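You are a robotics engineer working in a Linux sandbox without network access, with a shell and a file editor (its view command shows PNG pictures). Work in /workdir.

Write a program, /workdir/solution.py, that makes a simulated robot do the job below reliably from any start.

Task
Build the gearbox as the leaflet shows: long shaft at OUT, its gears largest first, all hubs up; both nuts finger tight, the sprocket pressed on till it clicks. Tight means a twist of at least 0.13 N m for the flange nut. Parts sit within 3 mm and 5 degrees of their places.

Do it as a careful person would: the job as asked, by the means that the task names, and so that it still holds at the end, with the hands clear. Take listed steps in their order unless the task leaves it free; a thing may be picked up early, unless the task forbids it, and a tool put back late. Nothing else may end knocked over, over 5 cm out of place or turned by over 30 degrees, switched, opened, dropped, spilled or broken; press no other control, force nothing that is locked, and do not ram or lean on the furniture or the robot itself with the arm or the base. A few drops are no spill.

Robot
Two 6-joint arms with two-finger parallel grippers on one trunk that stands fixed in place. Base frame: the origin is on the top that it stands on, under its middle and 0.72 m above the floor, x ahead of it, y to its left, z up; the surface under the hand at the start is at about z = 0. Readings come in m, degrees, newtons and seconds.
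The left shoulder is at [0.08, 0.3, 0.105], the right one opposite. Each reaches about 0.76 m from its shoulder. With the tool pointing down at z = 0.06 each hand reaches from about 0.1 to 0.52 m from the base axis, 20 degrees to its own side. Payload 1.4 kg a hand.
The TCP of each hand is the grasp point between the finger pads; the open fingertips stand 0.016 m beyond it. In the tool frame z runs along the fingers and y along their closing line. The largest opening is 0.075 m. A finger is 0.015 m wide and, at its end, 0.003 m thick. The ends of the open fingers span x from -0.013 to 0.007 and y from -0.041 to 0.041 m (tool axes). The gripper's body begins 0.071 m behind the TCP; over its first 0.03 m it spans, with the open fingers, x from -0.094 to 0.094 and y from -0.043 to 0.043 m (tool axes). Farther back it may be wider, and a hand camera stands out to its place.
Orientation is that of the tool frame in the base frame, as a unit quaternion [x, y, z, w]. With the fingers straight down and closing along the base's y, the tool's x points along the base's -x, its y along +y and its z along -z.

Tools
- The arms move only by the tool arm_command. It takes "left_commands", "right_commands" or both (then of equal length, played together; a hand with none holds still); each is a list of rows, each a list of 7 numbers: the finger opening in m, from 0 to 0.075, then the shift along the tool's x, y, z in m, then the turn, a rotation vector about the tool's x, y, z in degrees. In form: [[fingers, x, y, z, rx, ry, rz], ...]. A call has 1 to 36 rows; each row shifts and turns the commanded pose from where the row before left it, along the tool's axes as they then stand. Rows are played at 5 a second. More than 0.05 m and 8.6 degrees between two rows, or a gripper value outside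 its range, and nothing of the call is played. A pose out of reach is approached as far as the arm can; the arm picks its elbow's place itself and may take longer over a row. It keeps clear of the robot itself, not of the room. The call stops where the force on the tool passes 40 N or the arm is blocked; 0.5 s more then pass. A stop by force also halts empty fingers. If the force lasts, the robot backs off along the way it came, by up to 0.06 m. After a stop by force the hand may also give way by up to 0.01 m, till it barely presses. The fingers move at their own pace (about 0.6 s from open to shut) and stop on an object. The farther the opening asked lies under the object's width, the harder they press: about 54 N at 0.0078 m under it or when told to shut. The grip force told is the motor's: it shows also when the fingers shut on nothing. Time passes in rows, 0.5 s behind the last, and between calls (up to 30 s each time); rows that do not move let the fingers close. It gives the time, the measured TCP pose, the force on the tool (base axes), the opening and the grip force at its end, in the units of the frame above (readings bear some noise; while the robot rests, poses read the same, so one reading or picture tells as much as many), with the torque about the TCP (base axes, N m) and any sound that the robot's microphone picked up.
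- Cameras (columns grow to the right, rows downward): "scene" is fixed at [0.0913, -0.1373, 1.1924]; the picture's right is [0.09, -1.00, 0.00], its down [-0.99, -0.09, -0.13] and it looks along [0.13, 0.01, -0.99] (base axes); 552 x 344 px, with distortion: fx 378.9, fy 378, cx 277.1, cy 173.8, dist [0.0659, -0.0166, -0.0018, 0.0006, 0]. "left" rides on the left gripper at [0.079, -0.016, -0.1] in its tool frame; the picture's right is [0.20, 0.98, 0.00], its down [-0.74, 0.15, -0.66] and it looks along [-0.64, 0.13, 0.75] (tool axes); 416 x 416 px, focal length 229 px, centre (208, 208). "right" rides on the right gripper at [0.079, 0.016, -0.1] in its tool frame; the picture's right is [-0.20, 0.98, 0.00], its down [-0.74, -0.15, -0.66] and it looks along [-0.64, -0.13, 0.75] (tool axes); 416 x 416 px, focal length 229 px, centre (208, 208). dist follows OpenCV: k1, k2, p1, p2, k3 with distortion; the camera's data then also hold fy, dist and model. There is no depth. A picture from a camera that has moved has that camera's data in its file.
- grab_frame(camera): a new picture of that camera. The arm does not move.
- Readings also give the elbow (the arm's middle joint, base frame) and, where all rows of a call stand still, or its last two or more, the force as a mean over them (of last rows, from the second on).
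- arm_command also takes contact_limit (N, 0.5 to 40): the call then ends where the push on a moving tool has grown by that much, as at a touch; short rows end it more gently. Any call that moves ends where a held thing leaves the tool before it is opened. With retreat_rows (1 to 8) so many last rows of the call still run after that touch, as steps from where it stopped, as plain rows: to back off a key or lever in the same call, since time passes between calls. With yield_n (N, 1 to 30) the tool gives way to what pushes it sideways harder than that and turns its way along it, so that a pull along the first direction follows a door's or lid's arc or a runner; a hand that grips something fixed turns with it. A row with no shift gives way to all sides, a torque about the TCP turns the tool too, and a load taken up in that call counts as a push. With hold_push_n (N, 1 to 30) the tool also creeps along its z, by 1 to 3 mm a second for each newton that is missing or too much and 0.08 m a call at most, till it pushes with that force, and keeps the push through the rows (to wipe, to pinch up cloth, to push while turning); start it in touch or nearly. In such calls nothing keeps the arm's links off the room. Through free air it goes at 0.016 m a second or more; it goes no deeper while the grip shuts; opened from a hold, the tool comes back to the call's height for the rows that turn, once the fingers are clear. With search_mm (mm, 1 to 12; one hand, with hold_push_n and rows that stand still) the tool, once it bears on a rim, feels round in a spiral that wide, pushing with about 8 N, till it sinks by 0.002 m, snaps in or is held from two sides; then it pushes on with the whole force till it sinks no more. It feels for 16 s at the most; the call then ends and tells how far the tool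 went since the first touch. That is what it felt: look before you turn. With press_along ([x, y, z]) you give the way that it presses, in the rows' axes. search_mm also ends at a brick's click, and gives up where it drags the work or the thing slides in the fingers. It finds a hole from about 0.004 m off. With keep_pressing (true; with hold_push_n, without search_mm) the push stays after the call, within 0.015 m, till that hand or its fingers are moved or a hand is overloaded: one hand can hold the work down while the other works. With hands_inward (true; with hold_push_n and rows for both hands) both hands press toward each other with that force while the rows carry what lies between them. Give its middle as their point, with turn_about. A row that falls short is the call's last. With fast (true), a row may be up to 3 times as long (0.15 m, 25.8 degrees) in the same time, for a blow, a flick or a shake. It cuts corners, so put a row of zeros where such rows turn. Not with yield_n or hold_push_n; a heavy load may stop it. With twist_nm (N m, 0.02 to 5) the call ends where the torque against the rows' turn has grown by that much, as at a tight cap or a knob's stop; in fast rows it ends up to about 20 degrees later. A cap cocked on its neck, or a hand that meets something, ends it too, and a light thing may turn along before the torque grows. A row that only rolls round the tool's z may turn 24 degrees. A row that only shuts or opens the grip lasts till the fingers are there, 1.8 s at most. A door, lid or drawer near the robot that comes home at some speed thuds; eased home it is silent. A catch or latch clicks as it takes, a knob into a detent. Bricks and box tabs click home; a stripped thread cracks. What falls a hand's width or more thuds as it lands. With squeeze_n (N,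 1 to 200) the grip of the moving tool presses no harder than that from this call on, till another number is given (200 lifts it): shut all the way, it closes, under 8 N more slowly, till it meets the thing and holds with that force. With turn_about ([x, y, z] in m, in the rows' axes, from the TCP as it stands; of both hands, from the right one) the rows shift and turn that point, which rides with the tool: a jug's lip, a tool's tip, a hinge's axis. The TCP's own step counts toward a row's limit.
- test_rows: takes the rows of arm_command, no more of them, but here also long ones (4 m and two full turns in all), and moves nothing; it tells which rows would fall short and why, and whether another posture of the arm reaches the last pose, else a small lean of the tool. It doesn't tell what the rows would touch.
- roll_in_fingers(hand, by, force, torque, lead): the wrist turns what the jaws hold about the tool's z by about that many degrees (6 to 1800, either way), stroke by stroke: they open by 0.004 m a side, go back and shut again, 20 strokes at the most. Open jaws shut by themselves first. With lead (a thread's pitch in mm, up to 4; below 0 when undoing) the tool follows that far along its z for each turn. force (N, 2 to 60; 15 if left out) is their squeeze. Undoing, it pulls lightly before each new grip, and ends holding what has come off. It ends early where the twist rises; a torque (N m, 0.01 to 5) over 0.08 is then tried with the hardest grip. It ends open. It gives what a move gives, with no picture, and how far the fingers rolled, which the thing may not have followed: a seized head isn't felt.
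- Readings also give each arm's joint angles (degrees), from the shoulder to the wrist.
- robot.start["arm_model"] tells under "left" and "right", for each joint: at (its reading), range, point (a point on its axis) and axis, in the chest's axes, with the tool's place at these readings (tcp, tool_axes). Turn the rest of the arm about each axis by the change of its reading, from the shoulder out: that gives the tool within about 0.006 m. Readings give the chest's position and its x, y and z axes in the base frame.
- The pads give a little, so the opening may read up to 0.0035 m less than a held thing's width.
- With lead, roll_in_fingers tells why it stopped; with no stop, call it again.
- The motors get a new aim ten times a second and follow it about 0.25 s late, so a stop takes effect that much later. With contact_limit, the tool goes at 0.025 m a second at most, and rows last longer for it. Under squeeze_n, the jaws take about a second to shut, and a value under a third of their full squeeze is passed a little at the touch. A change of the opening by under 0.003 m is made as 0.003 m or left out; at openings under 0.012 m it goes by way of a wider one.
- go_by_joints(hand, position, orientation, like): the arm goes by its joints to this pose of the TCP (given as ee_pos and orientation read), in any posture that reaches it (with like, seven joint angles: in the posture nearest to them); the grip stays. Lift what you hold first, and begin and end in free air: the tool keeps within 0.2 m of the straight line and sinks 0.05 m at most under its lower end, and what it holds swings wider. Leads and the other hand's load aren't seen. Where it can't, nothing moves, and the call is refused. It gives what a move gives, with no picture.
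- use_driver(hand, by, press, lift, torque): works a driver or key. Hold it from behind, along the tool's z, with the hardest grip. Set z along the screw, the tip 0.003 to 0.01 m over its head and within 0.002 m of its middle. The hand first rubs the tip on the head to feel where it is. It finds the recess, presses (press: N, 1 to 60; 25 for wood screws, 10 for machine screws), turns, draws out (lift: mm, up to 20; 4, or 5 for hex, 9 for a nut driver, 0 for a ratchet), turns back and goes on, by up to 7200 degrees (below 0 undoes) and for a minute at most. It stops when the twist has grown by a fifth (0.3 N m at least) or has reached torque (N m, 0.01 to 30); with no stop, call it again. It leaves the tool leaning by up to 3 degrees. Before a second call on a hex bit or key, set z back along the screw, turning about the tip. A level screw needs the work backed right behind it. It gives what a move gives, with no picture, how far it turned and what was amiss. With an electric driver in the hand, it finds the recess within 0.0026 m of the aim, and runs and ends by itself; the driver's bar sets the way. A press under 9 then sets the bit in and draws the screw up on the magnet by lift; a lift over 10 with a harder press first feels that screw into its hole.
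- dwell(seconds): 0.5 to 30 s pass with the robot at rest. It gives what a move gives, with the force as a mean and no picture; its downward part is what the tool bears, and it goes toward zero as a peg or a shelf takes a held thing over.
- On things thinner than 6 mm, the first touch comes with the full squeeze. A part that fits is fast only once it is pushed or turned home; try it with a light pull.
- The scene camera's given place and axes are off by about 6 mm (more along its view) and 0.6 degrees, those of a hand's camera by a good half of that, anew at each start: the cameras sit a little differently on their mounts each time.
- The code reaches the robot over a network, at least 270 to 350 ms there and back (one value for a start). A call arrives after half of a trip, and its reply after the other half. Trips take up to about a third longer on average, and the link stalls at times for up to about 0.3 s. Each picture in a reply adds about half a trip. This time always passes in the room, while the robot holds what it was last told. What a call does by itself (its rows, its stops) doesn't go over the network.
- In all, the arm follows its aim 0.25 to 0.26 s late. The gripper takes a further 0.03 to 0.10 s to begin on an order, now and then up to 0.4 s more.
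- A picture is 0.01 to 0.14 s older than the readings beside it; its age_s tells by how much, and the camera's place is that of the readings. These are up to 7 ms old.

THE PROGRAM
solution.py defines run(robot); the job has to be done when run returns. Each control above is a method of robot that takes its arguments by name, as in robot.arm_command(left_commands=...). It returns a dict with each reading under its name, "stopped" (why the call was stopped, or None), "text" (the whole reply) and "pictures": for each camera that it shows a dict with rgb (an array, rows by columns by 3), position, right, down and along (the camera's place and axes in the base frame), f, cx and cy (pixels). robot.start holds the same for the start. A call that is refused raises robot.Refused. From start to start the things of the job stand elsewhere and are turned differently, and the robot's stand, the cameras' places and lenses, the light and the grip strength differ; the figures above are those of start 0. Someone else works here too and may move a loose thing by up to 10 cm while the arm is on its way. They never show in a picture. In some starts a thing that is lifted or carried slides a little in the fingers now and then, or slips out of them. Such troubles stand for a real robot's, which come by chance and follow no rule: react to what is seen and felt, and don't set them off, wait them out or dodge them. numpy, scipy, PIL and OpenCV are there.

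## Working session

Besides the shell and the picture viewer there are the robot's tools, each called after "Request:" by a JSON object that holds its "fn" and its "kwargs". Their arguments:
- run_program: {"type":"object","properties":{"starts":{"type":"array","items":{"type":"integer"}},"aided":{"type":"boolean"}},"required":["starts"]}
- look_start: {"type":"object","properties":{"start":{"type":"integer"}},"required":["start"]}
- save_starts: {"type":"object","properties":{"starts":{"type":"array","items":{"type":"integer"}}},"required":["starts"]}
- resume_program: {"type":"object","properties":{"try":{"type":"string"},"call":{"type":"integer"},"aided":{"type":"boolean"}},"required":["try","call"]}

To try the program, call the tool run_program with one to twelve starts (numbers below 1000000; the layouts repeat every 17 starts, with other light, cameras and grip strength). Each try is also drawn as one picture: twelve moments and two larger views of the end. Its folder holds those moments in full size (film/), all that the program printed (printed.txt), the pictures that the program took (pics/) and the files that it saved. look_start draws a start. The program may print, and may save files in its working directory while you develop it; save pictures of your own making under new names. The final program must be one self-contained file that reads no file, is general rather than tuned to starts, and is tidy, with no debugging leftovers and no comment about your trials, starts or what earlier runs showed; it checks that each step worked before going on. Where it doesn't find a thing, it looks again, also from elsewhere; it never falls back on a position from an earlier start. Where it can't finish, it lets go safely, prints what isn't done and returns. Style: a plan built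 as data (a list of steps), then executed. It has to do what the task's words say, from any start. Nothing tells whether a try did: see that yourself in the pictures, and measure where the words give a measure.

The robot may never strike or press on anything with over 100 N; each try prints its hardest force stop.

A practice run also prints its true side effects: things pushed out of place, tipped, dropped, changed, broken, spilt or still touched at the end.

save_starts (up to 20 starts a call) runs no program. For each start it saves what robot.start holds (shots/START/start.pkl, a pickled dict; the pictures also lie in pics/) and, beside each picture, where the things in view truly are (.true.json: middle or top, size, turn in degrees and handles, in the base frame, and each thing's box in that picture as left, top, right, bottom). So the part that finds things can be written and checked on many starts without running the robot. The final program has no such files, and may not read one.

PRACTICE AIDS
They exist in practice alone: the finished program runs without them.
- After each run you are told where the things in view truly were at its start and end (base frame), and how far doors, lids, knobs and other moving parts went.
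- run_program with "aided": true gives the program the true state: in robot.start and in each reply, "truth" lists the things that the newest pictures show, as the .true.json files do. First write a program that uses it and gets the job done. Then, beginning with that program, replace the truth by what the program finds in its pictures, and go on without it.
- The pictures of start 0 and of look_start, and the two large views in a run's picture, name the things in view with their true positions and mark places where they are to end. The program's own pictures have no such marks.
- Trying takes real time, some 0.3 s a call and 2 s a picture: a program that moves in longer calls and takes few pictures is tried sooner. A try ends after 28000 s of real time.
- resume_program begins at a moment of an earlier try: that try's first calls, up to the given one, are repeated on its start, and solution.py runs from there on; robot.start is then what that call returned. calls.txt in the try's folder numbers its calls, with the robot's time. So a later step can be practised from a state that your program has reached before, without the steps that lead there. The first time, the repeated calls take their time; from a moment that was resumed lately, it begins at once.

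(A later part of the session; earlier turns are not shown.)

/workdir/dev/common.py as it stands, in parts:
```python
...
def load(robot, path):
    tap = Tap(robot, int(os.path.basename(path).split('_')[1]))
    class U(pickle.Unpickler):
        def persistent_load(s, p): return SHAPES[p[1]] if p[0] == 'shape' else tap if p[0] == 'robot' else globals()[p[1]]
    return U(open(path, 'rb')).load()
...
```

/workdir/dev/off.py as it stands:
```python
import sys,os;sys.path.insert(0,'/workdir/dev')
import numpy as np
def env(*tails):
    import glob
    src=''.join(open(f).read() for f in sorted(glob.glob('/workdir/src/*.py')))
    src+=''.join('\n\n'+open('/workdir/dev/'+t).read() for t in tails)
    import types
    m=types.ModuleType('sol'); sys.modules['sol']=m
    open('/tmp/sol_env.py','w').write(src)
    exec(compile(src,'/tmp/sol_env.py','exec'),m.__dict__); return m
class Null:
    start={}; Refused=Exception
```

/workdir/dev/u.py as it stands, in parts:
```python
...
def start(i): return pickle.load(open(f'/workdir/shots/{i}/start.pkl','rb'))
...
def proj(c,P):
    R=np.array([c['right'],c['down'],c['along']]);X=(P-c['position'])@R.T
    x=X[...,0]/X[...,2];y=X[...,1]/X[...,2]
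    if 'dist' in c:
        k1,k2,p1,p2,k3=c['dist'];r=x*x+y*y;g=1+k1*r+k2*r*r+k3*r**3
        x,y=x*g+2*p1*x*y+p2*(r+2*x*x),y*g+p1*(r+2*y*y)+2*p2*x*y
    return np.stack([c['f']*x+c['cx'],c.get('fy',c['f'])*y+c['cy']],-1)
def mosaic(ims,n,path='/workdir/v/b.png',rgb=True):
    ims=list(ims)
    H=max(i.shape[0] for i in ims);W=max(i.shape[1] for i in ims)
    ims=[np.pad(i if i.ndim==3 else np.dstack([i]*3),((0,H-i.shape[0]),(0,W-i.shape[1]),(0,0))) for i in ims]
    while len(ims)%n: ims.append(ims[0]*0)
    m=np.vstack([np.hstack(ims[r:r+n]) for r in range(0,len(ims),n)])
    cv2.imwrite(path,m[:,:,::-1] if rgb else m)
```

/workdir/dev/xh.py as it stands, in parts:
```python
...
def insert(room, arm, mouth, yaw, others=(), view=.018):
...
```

```bash
cd /workdir/runs; for r in 016_start11 016_start1; do echo $r; grep -E "==|TROUBLE|~~" $r/log.txt | cut -c1-100 | tr '\n' ';'; echo; awk '/== nut/{f=1} f' $r/log.txt | cut -c1-175 | head -42; done; cat 016_start8/log.txt | tail -5 | cut -c1-200;  cat 016_start14/log.txt | tail -5 | cut -c1-200
```

```text
016_start11
== bearing 33.7;== bearing 82.1;== short shaft 122.1;== long shaft 169.0;== small red gear 211.2;== large red gear 248.2;== small yellow gear 312.9;== large yellow gear 348.3;== large blue gear 395.1;== small blue gear 434.6;== large green gear 520.2;== small green gear 560.7;== bridge 603.9;== nut 651.7;   ~~ 431 {'heard': 'thud'};   ~~ 437 {'stopped in row 2 (left hand)': 'the torque grew by the amount asked; the commanded pose ;   ~~ 441 {'stopped in row 2 (left hand)': 'the torque grew by the amount asked; the commanded pose ;   ~~ 445 {'stopped in row 2 (left hand)': 'the torque grew by the amount asked; the commanded pose ;   ~~ 449 {'stopped in row 2 (left hand)': 'the torque grew by the amount asked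; the commanded pose ;   ~~ 453 {'stopped in row 2 (left hand)': 'the torque grew by the amount asked; the commanded pose ;   ~~ 457 {'stopped in row 2 (left hand)': 'the torque grew by the amount asked; the commanded pose ;   ~~ 461 {'stopped in row 2 (left hand)': 'the torque grew by the amount asked; the commanded pose ;   ~~ 465 {'stopped in row 2 (left hand)': 'the torque grew by the amount asked; the commanded pose ;   ~~ 469 {'stopped in row 2 (left hand)': 'the torque grew by the amount asked; the commanded pose ;   ~~ 473 {'stopped in row 2 (left hand)': 'the torque grew by the amount asked; the commanded pose ;   ~~ 477 {'stopped in row 2 (left hand)': 'the torque grew by the amount asked; the commanded pose ;   ~~ 481 {'stopped in row 2 (left hand)': 'the torque grew by the amount asked; the commanded pose ;   ~~ 485 {'stopped in row 2 (left hand)': 'the torque grew by the amount asked; the commanded pose ;   ~~ 489 {'stopped in row 2 (left hand)': 'the torque grew by the amount asked; the commanded pose ;   ~~ 493 {'stopped in row 2 (left hand)': 'the torque grew by the amount asked; the commanded pose ;   ~~ 497 {'stopped in row 2 (left hand)': 'the torque grew by the amount asked; the commanded pose ;   ~~ 501 {'stopped in row 2 (left hand)': 'the torque grew by the amount asked; the commanded pose ;   ~~ 505 {'stopped in row 2 (left hand)': 'the torque grew by the amount asked; the commanded pose ;   ~~ 509 {'stopped in row 2 (left hand)': 'the torque grew by the amount asked; the commanded pose ;   ~~ 513 {'stopped in row 2 (left hand)': 'the torque grew by the amount asked; the commanded pose ;   ~~ 517 {'stopped in row 2 (left hand)': 'the torque grew by the amount asked; the commanded pose ;   ~~ 521 {'stopped in row 2 (left hand)': 'the torque grew by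 the amount asked; the commanded pose ;   ~~ 525 {'stopped in row 2 (left hand)': 'the torque grew by the amount asked; the commanded pose ;   ~~ 529 {'stopped in row 2 (left hand)': 'the torque grew by the amount asked; the commanded pose ;   ~~ 533 {'stopped in row 2 (left hand)': 'the torque grew by the amount asked; the commanded pose ;   ~~ 537 {'stopped in row 2 (left hand)': 'the torque grew by the amount asked; the commanded pose ;   ~~ 541 {'stopped in row 2 (left hand)': 'the torque grew by the amount asked; the commanded pose ;   ~~ 545 {'stopped in row 3 (left hand)': 'the torque grew by the amount asked; the commanded pose ;   ~~ 549 {'stopped in row 2 (left hand)': 'the torque grew by the amount asked; the commanded pose ;   ~~ 553 {'stopped in row 2 (left hand)': 'the torque grew by the amount asked; the commanded pose ;   ~~ 557 {'stopped in row 2 (left hand)': 'the torque grew by the amount asked; the commanded pose ;   ~~ 561 {'stopped in row 2 (left hand)': 'the torque grew by the amount asked; the commanded pose ;   ~~ 565 {'stopped in row 2 (left hand)': 'the torque grew by the amount asked; the commanded pose ;   ~~ 569 {'stopped in row 2 (left hand)': 'the torque grew by the amount asked; the commanded pose ;   ~~ 573 {'stopped in row 2 (left hand)': 'the torque grew by the amount asked; the commanded pose ;   ~~ 577 {'stopped in row 2 (left hand)': 'the torque grew by the amount asked; the commanded pose ;   ~~ 581 {'stopped in row 2 (left hand)': 'the torque grew by the amount asked; the commanded pose ;   ~~ 585 {'stopped in row 2 (left hand)': 'the torque grew by the amount asked; the commanded pose ;   ~~ 589 {'stopped in row 2 (left hand)': 'the torque grew by the amount asked; the commanded pose ;TROUBLE the nut does not come tight;
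== nut 651.7
  380 look r96 [True] nut [   0.1    0.   -16.2   58.6 -423.3    0.4] at [ 402.1 -312.8    0.1] true [ 403. -312.] z[ 0. 12.] tilt 0 yaw -16.0
  383 look r97 [True] nut [   0.2    0.   -16.    59.7 -423.8    0.3] at [ 403.1 -313.4    0. ] true [ 403. -312.] z[ 0. 12.] tilt 0 yaw -16.0
  389 close_on right nut w 14.3 tilt 0 yaw 14 at [ 403.2 -313.5    0. ]
  392 look r98 [True] nut [  -1.1    1.1   43.2 -124.5  -93.8   17.1] at [220.3  17.5  16.9] true [223.  16.] z[16. 28.] tilt 1 yaw 43.0
  395 put_down [220.  20.   0.]
  398 look l99 [True] nut [  -0.    -0.    43.6 -122.7  -91.     0.2] at [222.1  20.2  -0. ] true [223.  18.] z[ 0. 12.] tilt 0 yaw 43.0
  400 look l100 [True] nut [  -0.1   -0.    43.3 -122.7  -91.2    0.2] at [222.1  20.1  -0. ] true [223.  18.] z[ 0. 12.] tilt 0 yaw 43.0
  402 close_on left nut w 14.0 tilt 15 yaw -47 at [222.2  20.1  -0. ]
  404 look l101 [True] nut [  6.4   5.4  70.4   3.8  86.8 153.2] at [349.5 197.6 152.9] true [345. 197.] z[155. 166.] tilt 0 yaw 71.0
  406 look l102 [True] nut [ -0.4   0.4  70.5   1.   89.2 141.6] at [346.6 200.  141.3] true [341. 200.] z[142. 156.] tilt 8 yaw 71.0
  408 look l103 [True] nut [ -0.7   0.4  70.    0.2  88.6 141.7] at [345.9 199.4 141.5] true [339. 200.] z[142. 157.] tilt 8 yaw 71.0
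  409 push aim 127.7 got [ -0.6  -0.4  69.6  -0.3  87.7 133.4] F [ 1.1 -0.5  3.6] 
  410 push aim 126.7 got [ -1.2  -1.   69.5   2.6  86.1 133.2] F [ 0.5 -0.9  3. ] 
  412 look l104 [True] nut [ -0.3   0.   68.8  -0.1  87.9 145.3] at [345.6 198.7 145. ] true [338. 199.] z[146. 161.] tilt 8 yaw 70.0
  416 look l105 [True] nut [ -0.2   0.1  68.7   0.2  88.2 142.2] at [345.9 199.  142. ] true [338. 200.] z[143. 158.] tilt 8 yaw 71.0
  417 push aim 127.7 got [ -0.7  -0.2  68.7  -0.3  88.3 132.9] F [ 0.8 -0.9  3.5] 
  418 push aim 126.7 got [ -1.1  -0.5  68.7   0.9  87.6 132.8] F [-0.3  0.1  1.8] 
  420 look l106 [True] nut [ -0.1   0.5  68.1  -1.3  88.8 145. ] at [344.3 199.6 144.8] true [336. 200.] z[146. 161.] tilt 8 yaw 71.0
  424 look l107 [True] nut [ -0.1   0.1  68.2  -1.   90.  141.7] at [344.7 200.8 141.4] true [336. 202.] z[143. 158.] tilt 8 yaw 71.0
  426 look l108 [True] nut [ -0.1   0.1  68.1  -0.3  89.4 141.7] at [345.3 200.2 141.4] true [337. 201.] z[143. 158.] tilt 8 yaw 71.0
  428 look l109 [True] nut [ -0.2   0.1  68.1   0.2  88.9 141.7] at [345.8 199.7 141.5] true [337. 201.] z[143. 158.] tilt 8 yaw 71.0
  429 push aim 127.7 got [ -0.1  -0.1  67.7   1.3  87.5 132.2] F [ 1.1 -0.4  2.2] 
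  430 push aim 126.7 got [  0.   -1.    7.6   3.   85.7 131.2] F [-0.7 -1.   0.3] 
   ~~ 431 {'heard': 'thud'}
  435 look l110 [False] nut [ -0.   -0.   10.7   0.   88.  129. ] at [345.6 198.9 128.7] true [459. 114.] z[ 0. 12.] tilt 0 yaw -135.0
  stroke 0 27.0 False 117 129.0 None 0
   ~~ 437 {'stopped in row 2 (left hand)': 'the torque grew by the amount asked; the commanded pose is now the measured one'}
  439 look l111 [False] nut [  0.   -0.  129.4  -0.   88.  129. ] at [345.6 198.9 128.7] true [459. 114.] z[ 0. 12.] tilt 0 yaw -135.0
  stroke 1 27.0 False 2 129.0 stopped in row 2 (left hand): the torque grew by the amount asked; the commanded pose is now the measured one 0
   ~~ 441 {'stopped in row 2 (left hand)': 'the torque grew by the amount asked; the commanded pose is now the measured one'}
  443 look l112 [False] nut [  0.   -0.  129.7   0.   88.  129. ] at [345.6 198.9 128.7] true [459. 114.] z[ 0. 12.] tilt 0 yaw -135.0
  stroke 2 27.3 False 1 129.0 stopped in row 2 (left hand): the torque grew by the amount asked; the commanded pose is now the measured one 0
   ~~ 445 {'stopped in row 2 (left hand)': 'the torque grew by the amount asked; the commanded pose is now the measured one'}
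  447 look l113 [False] nut [  0.   -0.  129.3   0.   88.  129. ] at [345.6 198.9 128.7] true [459. 114.] z[ 0. 12.] tilt 0 yaw -135.0
  stroke 3 27.0 False 1 129.0 stopped in row 2 (left hand): the torque grew by the amount asked; the commanded pose is now the measured one 0
   ~~ 449 {'stopped in row 2 (left hand)': 'the torque grew by the amount asked; the commanded pose is now the measured one'}
  451 look l114 [False] nut [  0.   -0.  128.5   0.   88.  129. ] at [345.6 198.9 128.7] true [459. 114.] z[ 0. 12.] tilt 0 yaw -135.0
  stroke 4 27.0 False 2 129.0 stopped in row 2 (left hand): the torque grew by the amount asked; the commanded pose is now the measured one 0
   ~~ 453 {'stopped in row 2 (left hand)': 'the torque grew by the amount asked; the commanded pose is now the measured one'}
  455 look l115 [False] nut [  0.   -0.  127.4   0.   88.  129. ] at [345.6 198.9 128.7] true [459. 114.] z[ 0. 12.] tilt 0 yaw -135.0
  stroke 5 27.0 False 2 129.0 stopped in row 2 (left hand): the torque grew by the amount asked; the commanded pose is now the measured one 0
016_start1
== bearing 34.3;== bearing 81.7;== short shaft 173.1;== long shaft 214.5;== small red gear 252.6;   ~~ 142 {'stopped in row 4 (right hand)': 'the held thing left the tool; the commanded pose is now;TROUBLE the right arm was stopped: stopped in row 4 (right hand): the held thing left the tool; the ;== small red gear 276.2;== large red gear 316.1;== small yellow gear 361.7;== large yellow gear 408.7;== large blue gear 457.7;== small blue gear 501.9;== large green gear 544.2;== small green gear 580.4;== bridge 621.8;== nut 666.4;   ~~ 412 {'heard': 'thud'};   ~~ 417 {'stopped in row 2 (right hand)': 'the torque grew by the amount asked; the commanded pose;   ~~ 425 {'stopped in row 2 (right hand)': 'the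 torque grew by the amount asked; the commanded pose;   ~~ 429 {'stopped in row 2 (right hand)': 'the torque grew by the amount asked; the commanded pose;   ~~ 433 {'stopped in row 2 (right hand)': 'the torque grew by the amount asked; the commanded pose;   ~~ 437 {'stopped in row 2 (right hand)': 'the torque grew by the amount asked; the commanded pose;   ~~ 445 {'stopped in row 2 (right hand)': 'the torque grew by the amount asked; the commanded pose;   ~~ 453 {'stopped in row 2 (right hand)': 'the torque grew by the amount asked; the commanded pose;   ~~ 457 {'stopped in row 2 (right hand)': 'the torque grew by the amount asked; the commanded pose;   ~~ 465 {'stopped in row 2 (right hand)': 'the torque grew by the amount asked; the commanded pose;   ~~ 469 {'stopped in row 2 (right hand)': 'the torque grew by the amount asked; the commanded pose;   ~~ 473 {'stopped in row 2 (right hand)': 'the torque grew by the amount asked; the commanded pose;   ~~ 477 {'stopped in row 2 (right hand)': 'the torque grew by the amount asked; the commanded pose;   ~~ 481 {'stopped in row 3 (right hand)': 'the torque grew by the amount asked; the commanded pose;   ~~ 485 {'stopped in row 2 (right hand)': 'the torque grew by the amount asked; the commanded pose;   ~~ 489 {'stopped in row 2 (right hand)': 'the torque grew by the amount asked; the commanded pose;   ~~ 493 {'stopped in row 2 (right hand)': 'the torque grew by the amount asked; the commanded pose;   ~~ 497 {'stopped in row 2 (right hand)': 'the torque grew by the amount asked; the commanded pose;   ~~ 501 {'stopped in row 2 (right hand)': 'the torque grew by the amount asked; the commanded pose;   ~~ 505 {'stopped in row 2 (right hand)': 'the torque grew by the amount asked; the commanded pose;   ~~ 509 {'stopped in row 2 (right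 hand)': 'the torque grew by the amount asked; the commanded pose;   ~~ 513 {'stopped in row 2 (right hand)': 'the torque grew by the amount asked; the commanded pose;   ~~ 517 {'stopped in row 2 (right hand)': 'the torque grew by the amount asked; the commanded pose;   ~~ 521 {'stopped in row 2 (right hand)': 'the torque grew by the amount asked; the commanded pose;   ~~ 525 {'stopped in row 2 (right hand)': 'the torque grew by the amount asked; the commanded pose;   ~~ 529 {'stopped in row 2 (right hand)': 'the torque grew by the amount asked; the commanded pose;   ~~ 533 {'stopped in row 2 (right hand)': 'the torque grew by the amount asked; the commanded pose;   ~~ 537 {'stopped in row 2 (right hand)': 'the torque grew by the amount asked; the commanded pose;   ~~ 541 {'stopped in row 2 (right hand)': 'the torque grew by the amount asked; the commanded pose;   ~~ 545 {'stopped in row 2 (right hand)': 'the torque grew by the amount asked; the commanded pose;   ~~ 549 {'stopped in row 2 (right hand)': 'the torque grew by the amount asked; the commanded pose;   ~~ 553 {'stopped in row 2 (right hand)': 'the torque grew by the amount asked; the commanded pose;   ~~ 557 {'stopped in row 2 (right hand)': 'the torque grew by the amount asked; the commanded pose;   ~~ 561 {'stopped in row 2 (right hand)': 'the torque grew by the amount asked; the commanded pose;   ~~ 565 {'stopped in row 2 (right hand)': 'the torque grew by the amount asked; the commanded pose;   ~~ 569 {'stopped in row 2 (right hand)': 'the torque grew by the amount asked; the commanded pose;TROUBLE the nut does not come tight;
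== nut 666.4
  381 look r90 [True] nut [   0.2   -0.3 -158.4   12.6 -140.6   -0. ] at [ 411.3 -378.2   -0.2] true [ 407. -380.] z[ 0. 12.] tilt 0 yaw -158.0
  384 look r91 [True] nut [   0.3   -0.3 -158.5   12.  -140.5   -0. ] at [ 410.8 -378.2   -0.2] true [ 407. -380.] z[ 0. 12.] tilt 0 yaw -158.0
  386 close_on right nut w 14.0 tilt 0 yaw -128 at [ 411.  -378.4   -0.2]
  388 look r92 [True] nut [  -0.     0.1  -38.   -38.1 -160.2   18.8] at [ 360.7 -398.    18.7] true [ 357. -400.] z[19. 31.] tilt 1 yaw -38.0
  391 put_down [ 360. -400.    0.]
  393 look r93 [True] nut [  -0.    -0.   -38.2  -37.4 -160.5    0. ] at [ 361.4 -398.3   -0.1] true [ 357. -400.] z[ 0. 12.] tilt 0 yaw -37.0
  396 look r94 [True] nut [   0.    -0.   -37.8  -37.1 -160.7   -0.1] at [ 361.7 -398.5   -0.2] true [ 357. -400.] z[ 0. 12.] tilt 0 yaw -37.0
  402 close_on right nut w 13.9 tilt 15 yaw -8 at [ 361.8 -398.    -0.2]
  404 look r95 [True] nut [ -2.3   7.7  -6.3   2.3  86.8 153.2] at [ 400.1 -150.8  153. ] true [ 393. -154.] z[156. 167.] tilt 0 yaw -7.0
  408 look r96 [True] nut [ -0.4   0.7  -5.6   0.6  87.7 141.8] at [ 398.4 -149.9  141.6] true [ 390. -154.] z[142. 157.] tilt 8 yaw -6.0
  409 push aim 127.8 got [  0.2  -0.5  -5.5   0.7  88.9 132.1] F [1.3 1.3 1.7] 
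  410 push aim 126.8 got [  0.9  -0.7 -65.1   1.8  89.3 131.5] F [-2.  -2.2 -0.6] 
   ~~ 412 {'heard': 'thud'}
  415 look r97 [False] nut [ -0.   0.  54.   0.  88. 129.] at [ 397.8 -149.5  128.8] true [ 482. -261.] z[ 0. 12.] tilt 0 yaw 174.0
  stroke 0 26.9 False 121 129.0 None 0
   ~~ 417 {'stopped in row 2 (right hand)': 'the torque grew by the amount asked; the commanded pose is now the measured one'}
  419 look r98 [False] nut [ -0.   -0.  171.4   0.   88.  129. ] at [ 397.9 -149.5  128.8] true [ 482. -261.] z[ 0. 12.] tilt 0 yaw 174.0
  stroke 1 26.7 False 3 129.0 stopped in row 2 (right hand): the torque grew by the amount asked; the commanded pose is now the measured one 0
  423 look r99 [False] nut [ -0.    0.   55.7   0.   88.  128.5] at [ 397.9 -149.5  128.3] true [ 482. -261.] z[ 0. 12.] tilt 0 yaw 174.0
  stroke 2 26.9 False 117 128.5 None 0
   ~~ 425 {'stopped in row 2 (right hand)': 'the torque grew by the amount asked; the commanded pose is now the measured one'}
  427 look r100 [False] nut [ -0.   -0.  174.3   0.   88.  128.5] at [ 397.9 -149.5  128.3] true [ 482. -261.] z[ 0. 12.] tilt 0 yaw 174.0
  stroke 3 27.1 False 3 128.5 stopped in row 2 (right hand): the torque grew by the amount asked; the commanded pose is now the measured one 0
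   ~~ 429 {'stopped in row 2 (right hand)': 'the torque grew by the amount asked; the commanded pose is now the measured one'}
  431 look r101 [False] nut [ -0.   -0.  174.9   0.   88.  128.5] at [ 397.9 -149.5  128.3] true [ 482. -261.] z[ 0. 12.] tilt 0 yaw 174.0
  stroke 4 26.9 False 2 128.5 stopped in row 2 (right hand): the torque grew by the amount asked; the commanded pose is now the measured one 0
   ~~ 433 {'stopped in row 2 (right hand)': 'the torque grew by the amount asked; the commanded pose is now the measured one'}
  435 look r102 [False] nut [ -0.   -0.  172.1   0.   88.  128.5] at [ 397.9 -149.5  128.3] true [ 482. -261.] z[ 0. 12.] tilt 0 yaw 174.0
  stroke 5 26.9 False 3 128.5 stopped in row 2 (right hand): the torque grew by the amount asked; the commanded pose is now the measured one 0
   ~~ 437 {'stopped in row 2 (right hand)': 'the torque grew by the amount asked; the commanded pose is now the measured one'}
  439 look r103 [False] nut [ -0.   -0.  169.9  -0.   88.  128.5] at [ 397.9 -149.5  128.3] true [ 482. -261.] z[ 0. 12.] tilt 0 yaw 174.0
  stroke 6 27.1 False 4 128.5 stopped in row 2 (right hand): the torque grew by the amount asked; the commanded pose is now the measured one 0
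  443 look r104 [False] nut [ -0.    0.   57.2   0.   88.  128. ] at [ 397.9 -149.4  127.8] true [ 482. -261.] z[ 0. 12.] tilt 0 yaw 174.0
  stroke 7 26.9 False 115 128.0 None 0
   ~~ 445 {'stopped in row 2 (right hand)': 'the torque grew by the amount asked; the commanded pose is now the measured one'}
  447 look r105 [False] nut [ -0.  -0. 178.   0.  88. 128.] at [ 397.9 -149.4  127.8] true [ 482. -261.] z[ 0. 12.] tilt 0 yaw 174.0
  stroke 8 27.1 False 2 128.0 stopped in row 2 (right hand): the torque grew by the amount asked; the commanded pose is now the measured one 0
  451 look r106 [False] nut [ -0.    0.   56.    0.   88.  127.4] at [ 397.9 -149.4  127.3] true [ 482. -261.] z[ 0. 12.] tilt 0 yaw 174.0
  stroke 9 26.9 False 124 127.4 None 0
   ~~ 453 {'stopped in row 2 (right hand)': 'the torque grew by the amount asked; the commanded pose is now the measured one'}
  455 look r107 [False] nut [ -0.   -0.  174.6   0.   88.  127.4] at [ 397.9 -149.4  127.3] true [ 482. -261.] z[ 0. 12.] tilt 0 yaw 174.0
  21 look l9 [True] bearing [  -0.    -0.  -113.1   10.3  185.4   -0.1] at [401.8 344.5  -0.1] true [404. 345.] z[ 0. 11.] tilt 0 yaw -112.0
  24 close_on left bearing w 33.5 tilt 5 yaw 0 at [401.8 344.4  -0.1]
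   ~~ 25 {'heard': 'thud', 'stopped in row 17 (left hand)': 'the held thing left the tool; the commanded pose is now the measured one'}
TROUBLE the left arm was stopped: stopped in row 17 (left hand): the held thing left the tool; the commanded pose is now the measured one
relocate []
  3 look r1 [True] housing [0. 0. 0. 0. 0. 0.] at [323.  116.2  -0. ] None
  5 look r2 [True] housing [0. 0. 0. 0. 0. 0.] at [323.1 116.   -0. ] None
  7 look r3 [True] housing [0. 0. 0. 0. 0. 0.] at [323.1 115.9  -0. ] None
   ~~ 8 {'the right forearm leant on something, up to 22 N': '', 'stops so far': 1, 'stopped in row 17 (right hand)': 'the arm was blocked (hand on something outside); the commanded pose is now the me
```

View /workdir/runs/016_start14/film.png

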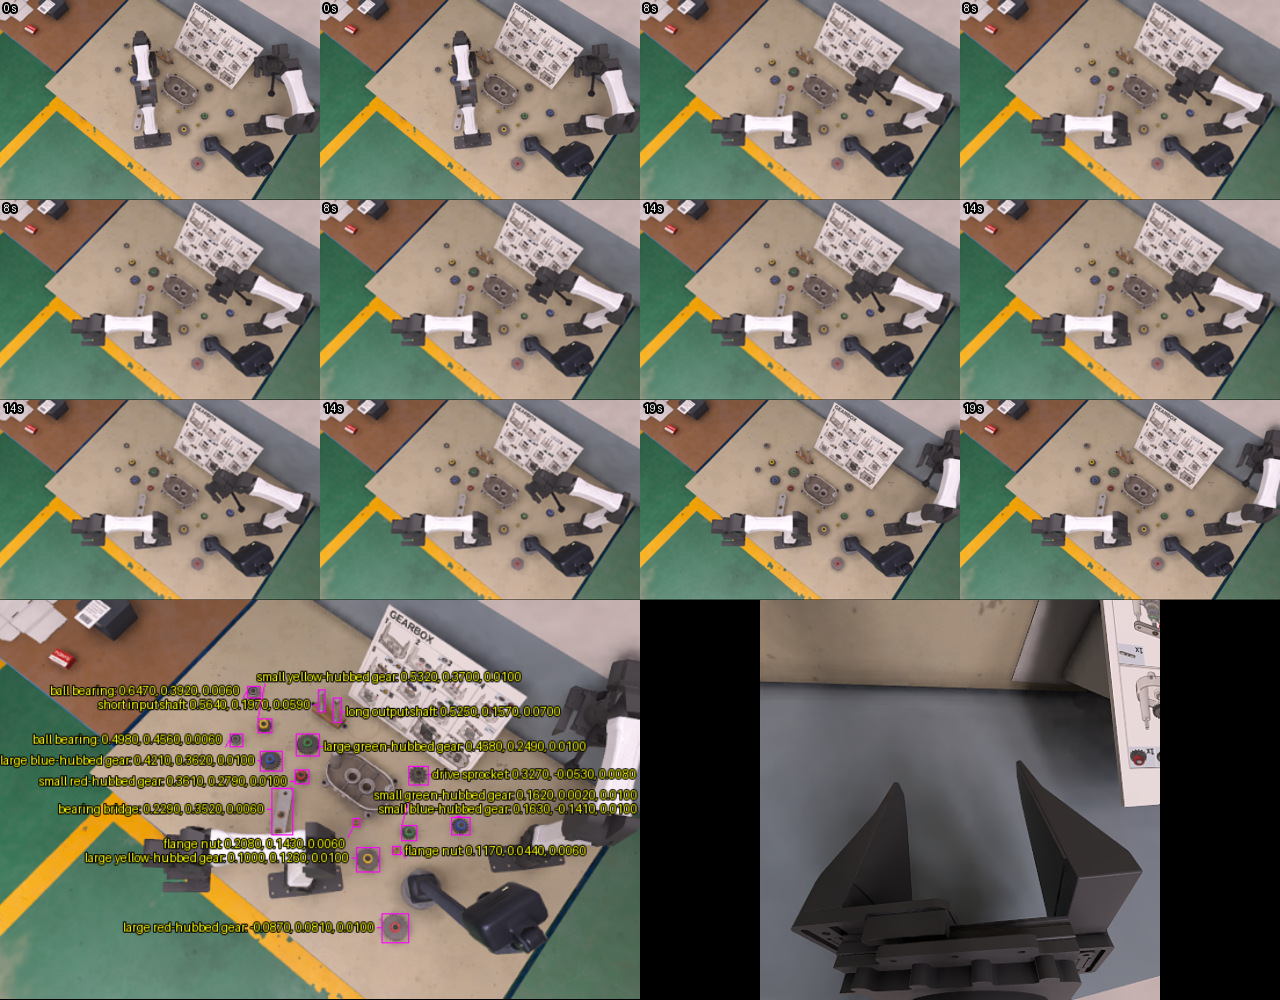

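```bash
cd /workdir/dev; python sh.py 4 32 5.5 016_start11:101:9:n 016_start11:101:9 016_start11:103:9:n 016_start11:103:9 016_start1:95:10:n 016_start1:95:9 016_start1:96:9:n 016_start1:96:9 2>&1 | tail -3; cp ../v/b.png ../v/n1.png; grep "^8 " ../runs/016_start14/replies.txt | cut -c1-600; python - <<'E'
import u,cv2
u.mosaic([cv2.resize(u.start(i)['pictures']['scene']['rgb'],(400,250),interpolation=cv2.INTER_AREA) for i in range(17)][:16],4)
E
```

```text
8 arm_command {'right_commands': 26} {'stopped': 'stopped in row 17 (right hand): the arm was blocked (hand on something outside); the commanded pose is now the measured one', 't': 18.4, 'right_ee_pos': [0.2875, -0.3736, 0.2676], 'right_orientation': [0.25, 0.949, -0.006, 0.193], 'right_contact_force': [0.4, 0.5, -0.2], 'right_torque': [0.03, -0.05, -0.01], 'right_width': 0.075, 'right_grasp_force': 0.0, 'right_joint angles': [-20.7, -9.0, 0.0, 79.0, 87.8, 88.5, 9.2], "right joints allow a turn about the tool's z of": [110.0, -140.0], 'the right forearm leant on something, up to 22 N': '', 'st
```

View /workdir/v/n1.png

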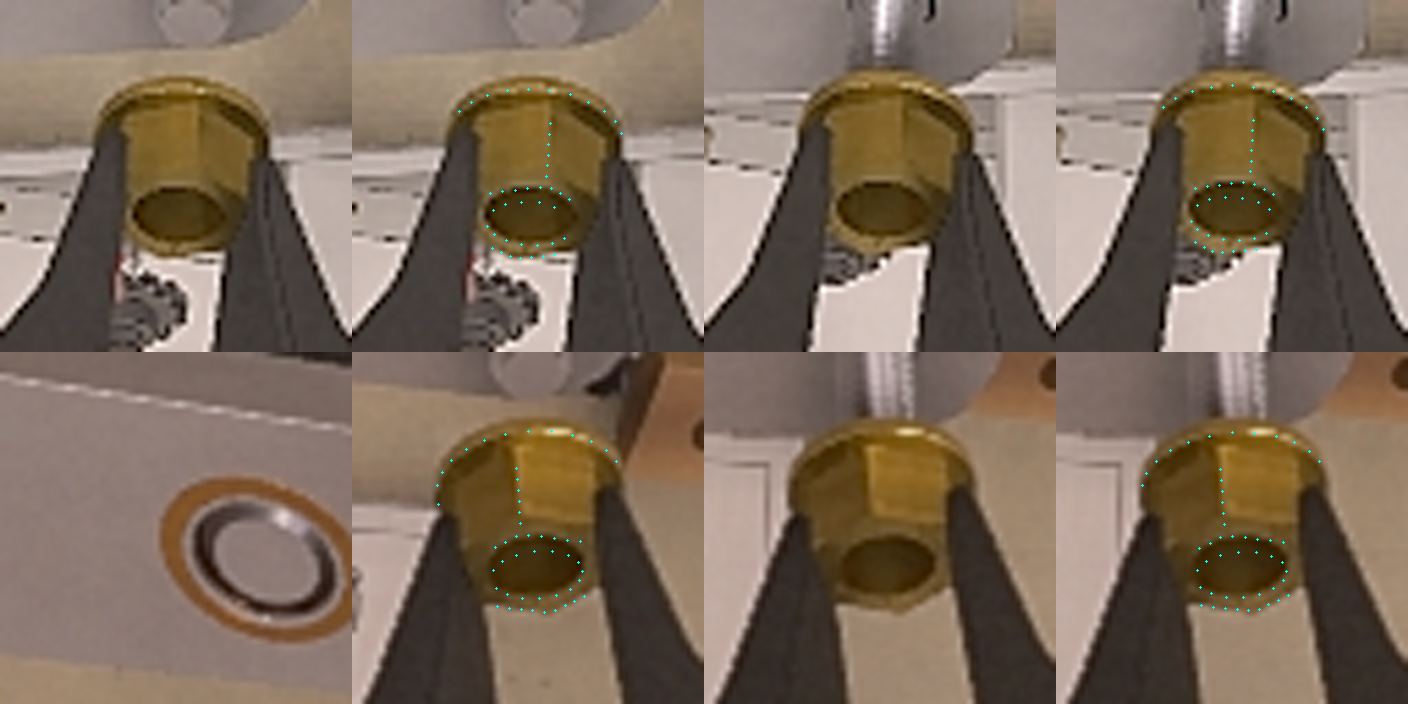

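View /workdir/v/b.png

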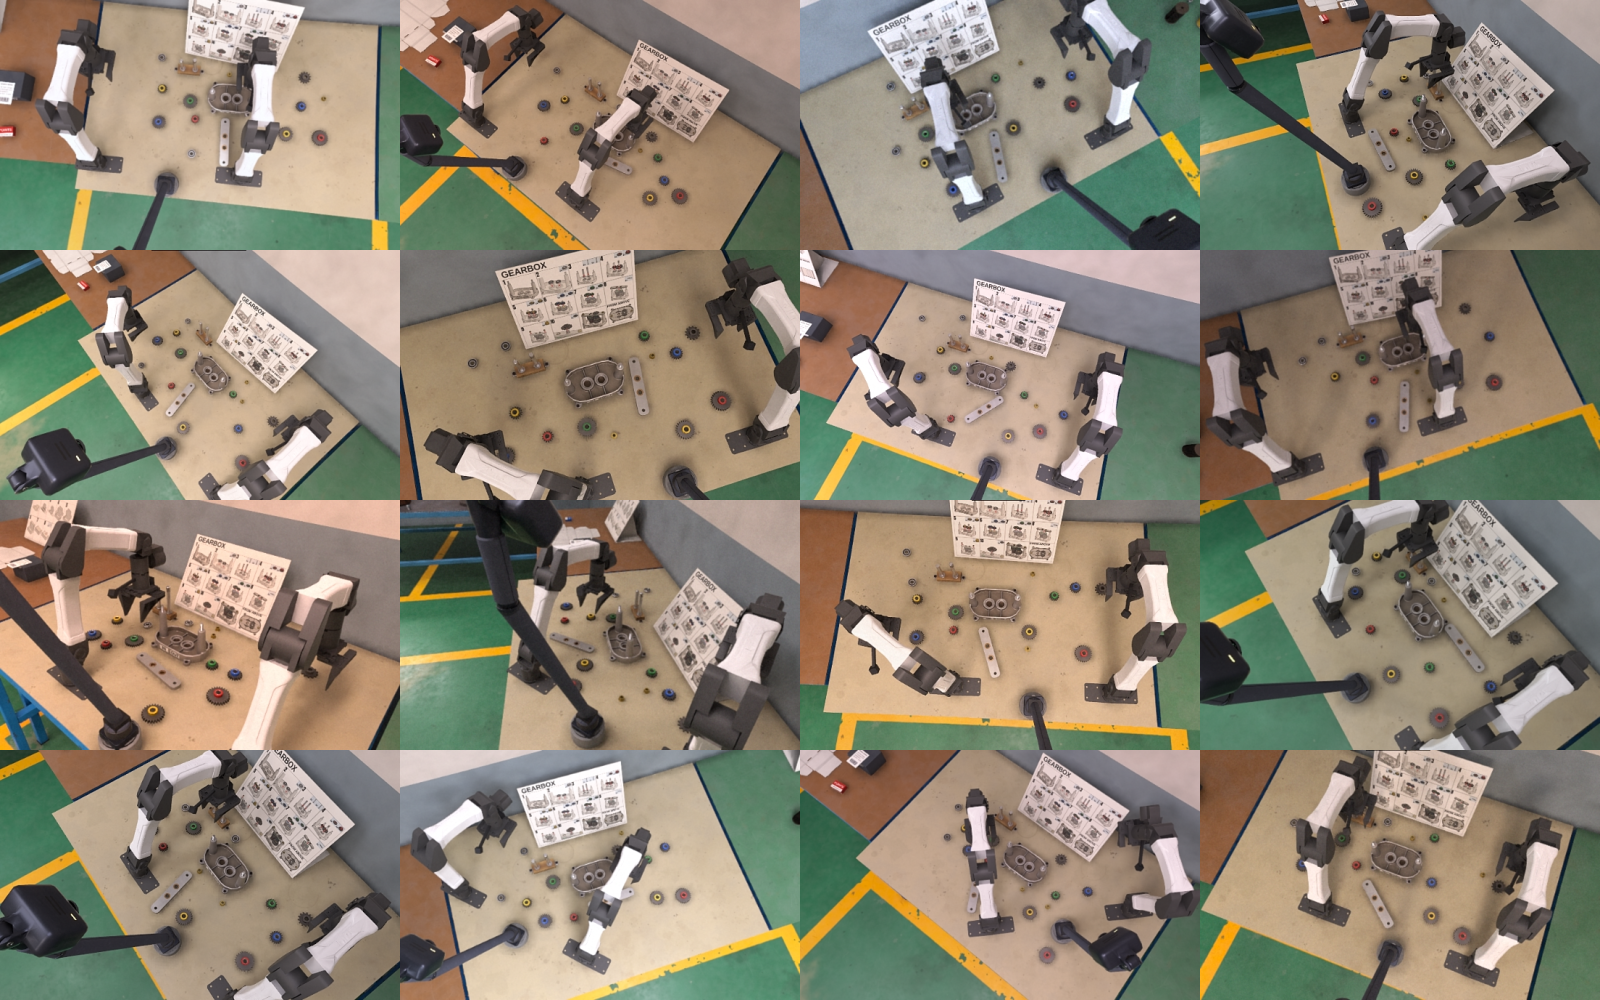

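```bash
cd /workdir/dev; cat > hp.py <<'E'
import u,numpy as np,json
LAY=json.load(open('/workdir/dev/layouts.json'))
def housing_true(T):
    a,b=(np.array(next(t for t in T if t['name']==k)['centre'][:2]) for k in ('long output shaft','short input shaft'))
    d=b-a; yaw=np.radians(round((np.degrees(np.arctan2(d[1],d[0]))-90)/45)*45); c,s=np.cos(yaw),np.sin(yaw)
    return (a+b)/2-np.array([[c,-s],[s,c]])@[.115,.2],yaw
E
cat > /tmp/r.py <<'E'
import sys;sys.path.insert(0,'/workdir/dev')
from hp import *
import cv2
ims=[]
for i in (0,3,6,8,9,13,14,10,1):
    h,yaw=housing_true(LAY[str(i)]); c,s=np.cos(yaw),np.sin(yaw); st=u.start(i); p=st['pictures']['scene']; p={k:(np.array(v) if isinstance(v,list) else v) for k,v in p.items()}
    xs=np.arange(.6,-.5,-.003); ys=np.arange(.75,-.75,-.003)
    Y,X=np.meshgrid(ys,xs); P=np.dstack([h[0]+c*X-s*Y,h[1]+s*X+c*Y,0*X])
    im=cv2.remap(p['rgb'],(u.proj(p,P)-.5).astype(np.float32),None,cv2.INTER_LINEAR)
    for x in (.4,.5): im[int((.6-x)/.003),::4]=(255,0,0)
    ims.append(im); print(i,h.round(3),np.degrees(yaw),np.round(p['position'],2),st['left_ee_pos'],st['right_ee_pos'])
u.mosaic(ims,3)
E
python /tmp/r.py
```

```text
0 [ 0.395 -0.24 ] 0.0 [ 0.09 -0.14  1.19] [0.3964, 0.2968, 0.129] [0.4002, -0.3008, 0.1263]
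3 [0.345 0.11 ] 0.0 [-0.01 -0.47  0.93] [0.3965, 0.297, 0.1109] [0.3981, -0.2964, 0.125]
6 [0.395 0.16 ] 0.0 [ 0.05 -0.03  1.15] [0.1887, 0.5303, 0.1501] [0.3968, -0.2966, 0.1222]
8 [0.395 0.16 ] 0.0 [-0.29 -0.48  0.71] [0.3067, 0.2968, 0.1189] [0.3961, -0.2965, 0.1218]
9 [0.392 0.117] -45.0 [-0.36 -0.29  0.77] [0.3988, 0.2968, 0.1143] [0.3067, -0.2973, 0.18]
13 [ 0.378 -0.173] 45.0 [ 0.03 -0.37  1.42] [0.2982, 0.243, 0.1206] [0.3973, -0.2962, 0.1221]
14 [0.322 0.117] -45.0 [-0.17  0.28  1.44] [0.3972, 0.2964, 0.1217] [0.3081, -0.2968, 0.1805]
10 [0.395 0.16 ] 0.0 [0.02 0.12 1.19] [0.1862, 0.5314, 0.1382] [0.3967, -0.2969, 0.1227]
1 [ 0.395 -0.24 ] 0.0 [-0.08 -0.54  1.43] [0.3979, 0.2967, 0.1106] [0.395, -0.3025, 0.1265]
```

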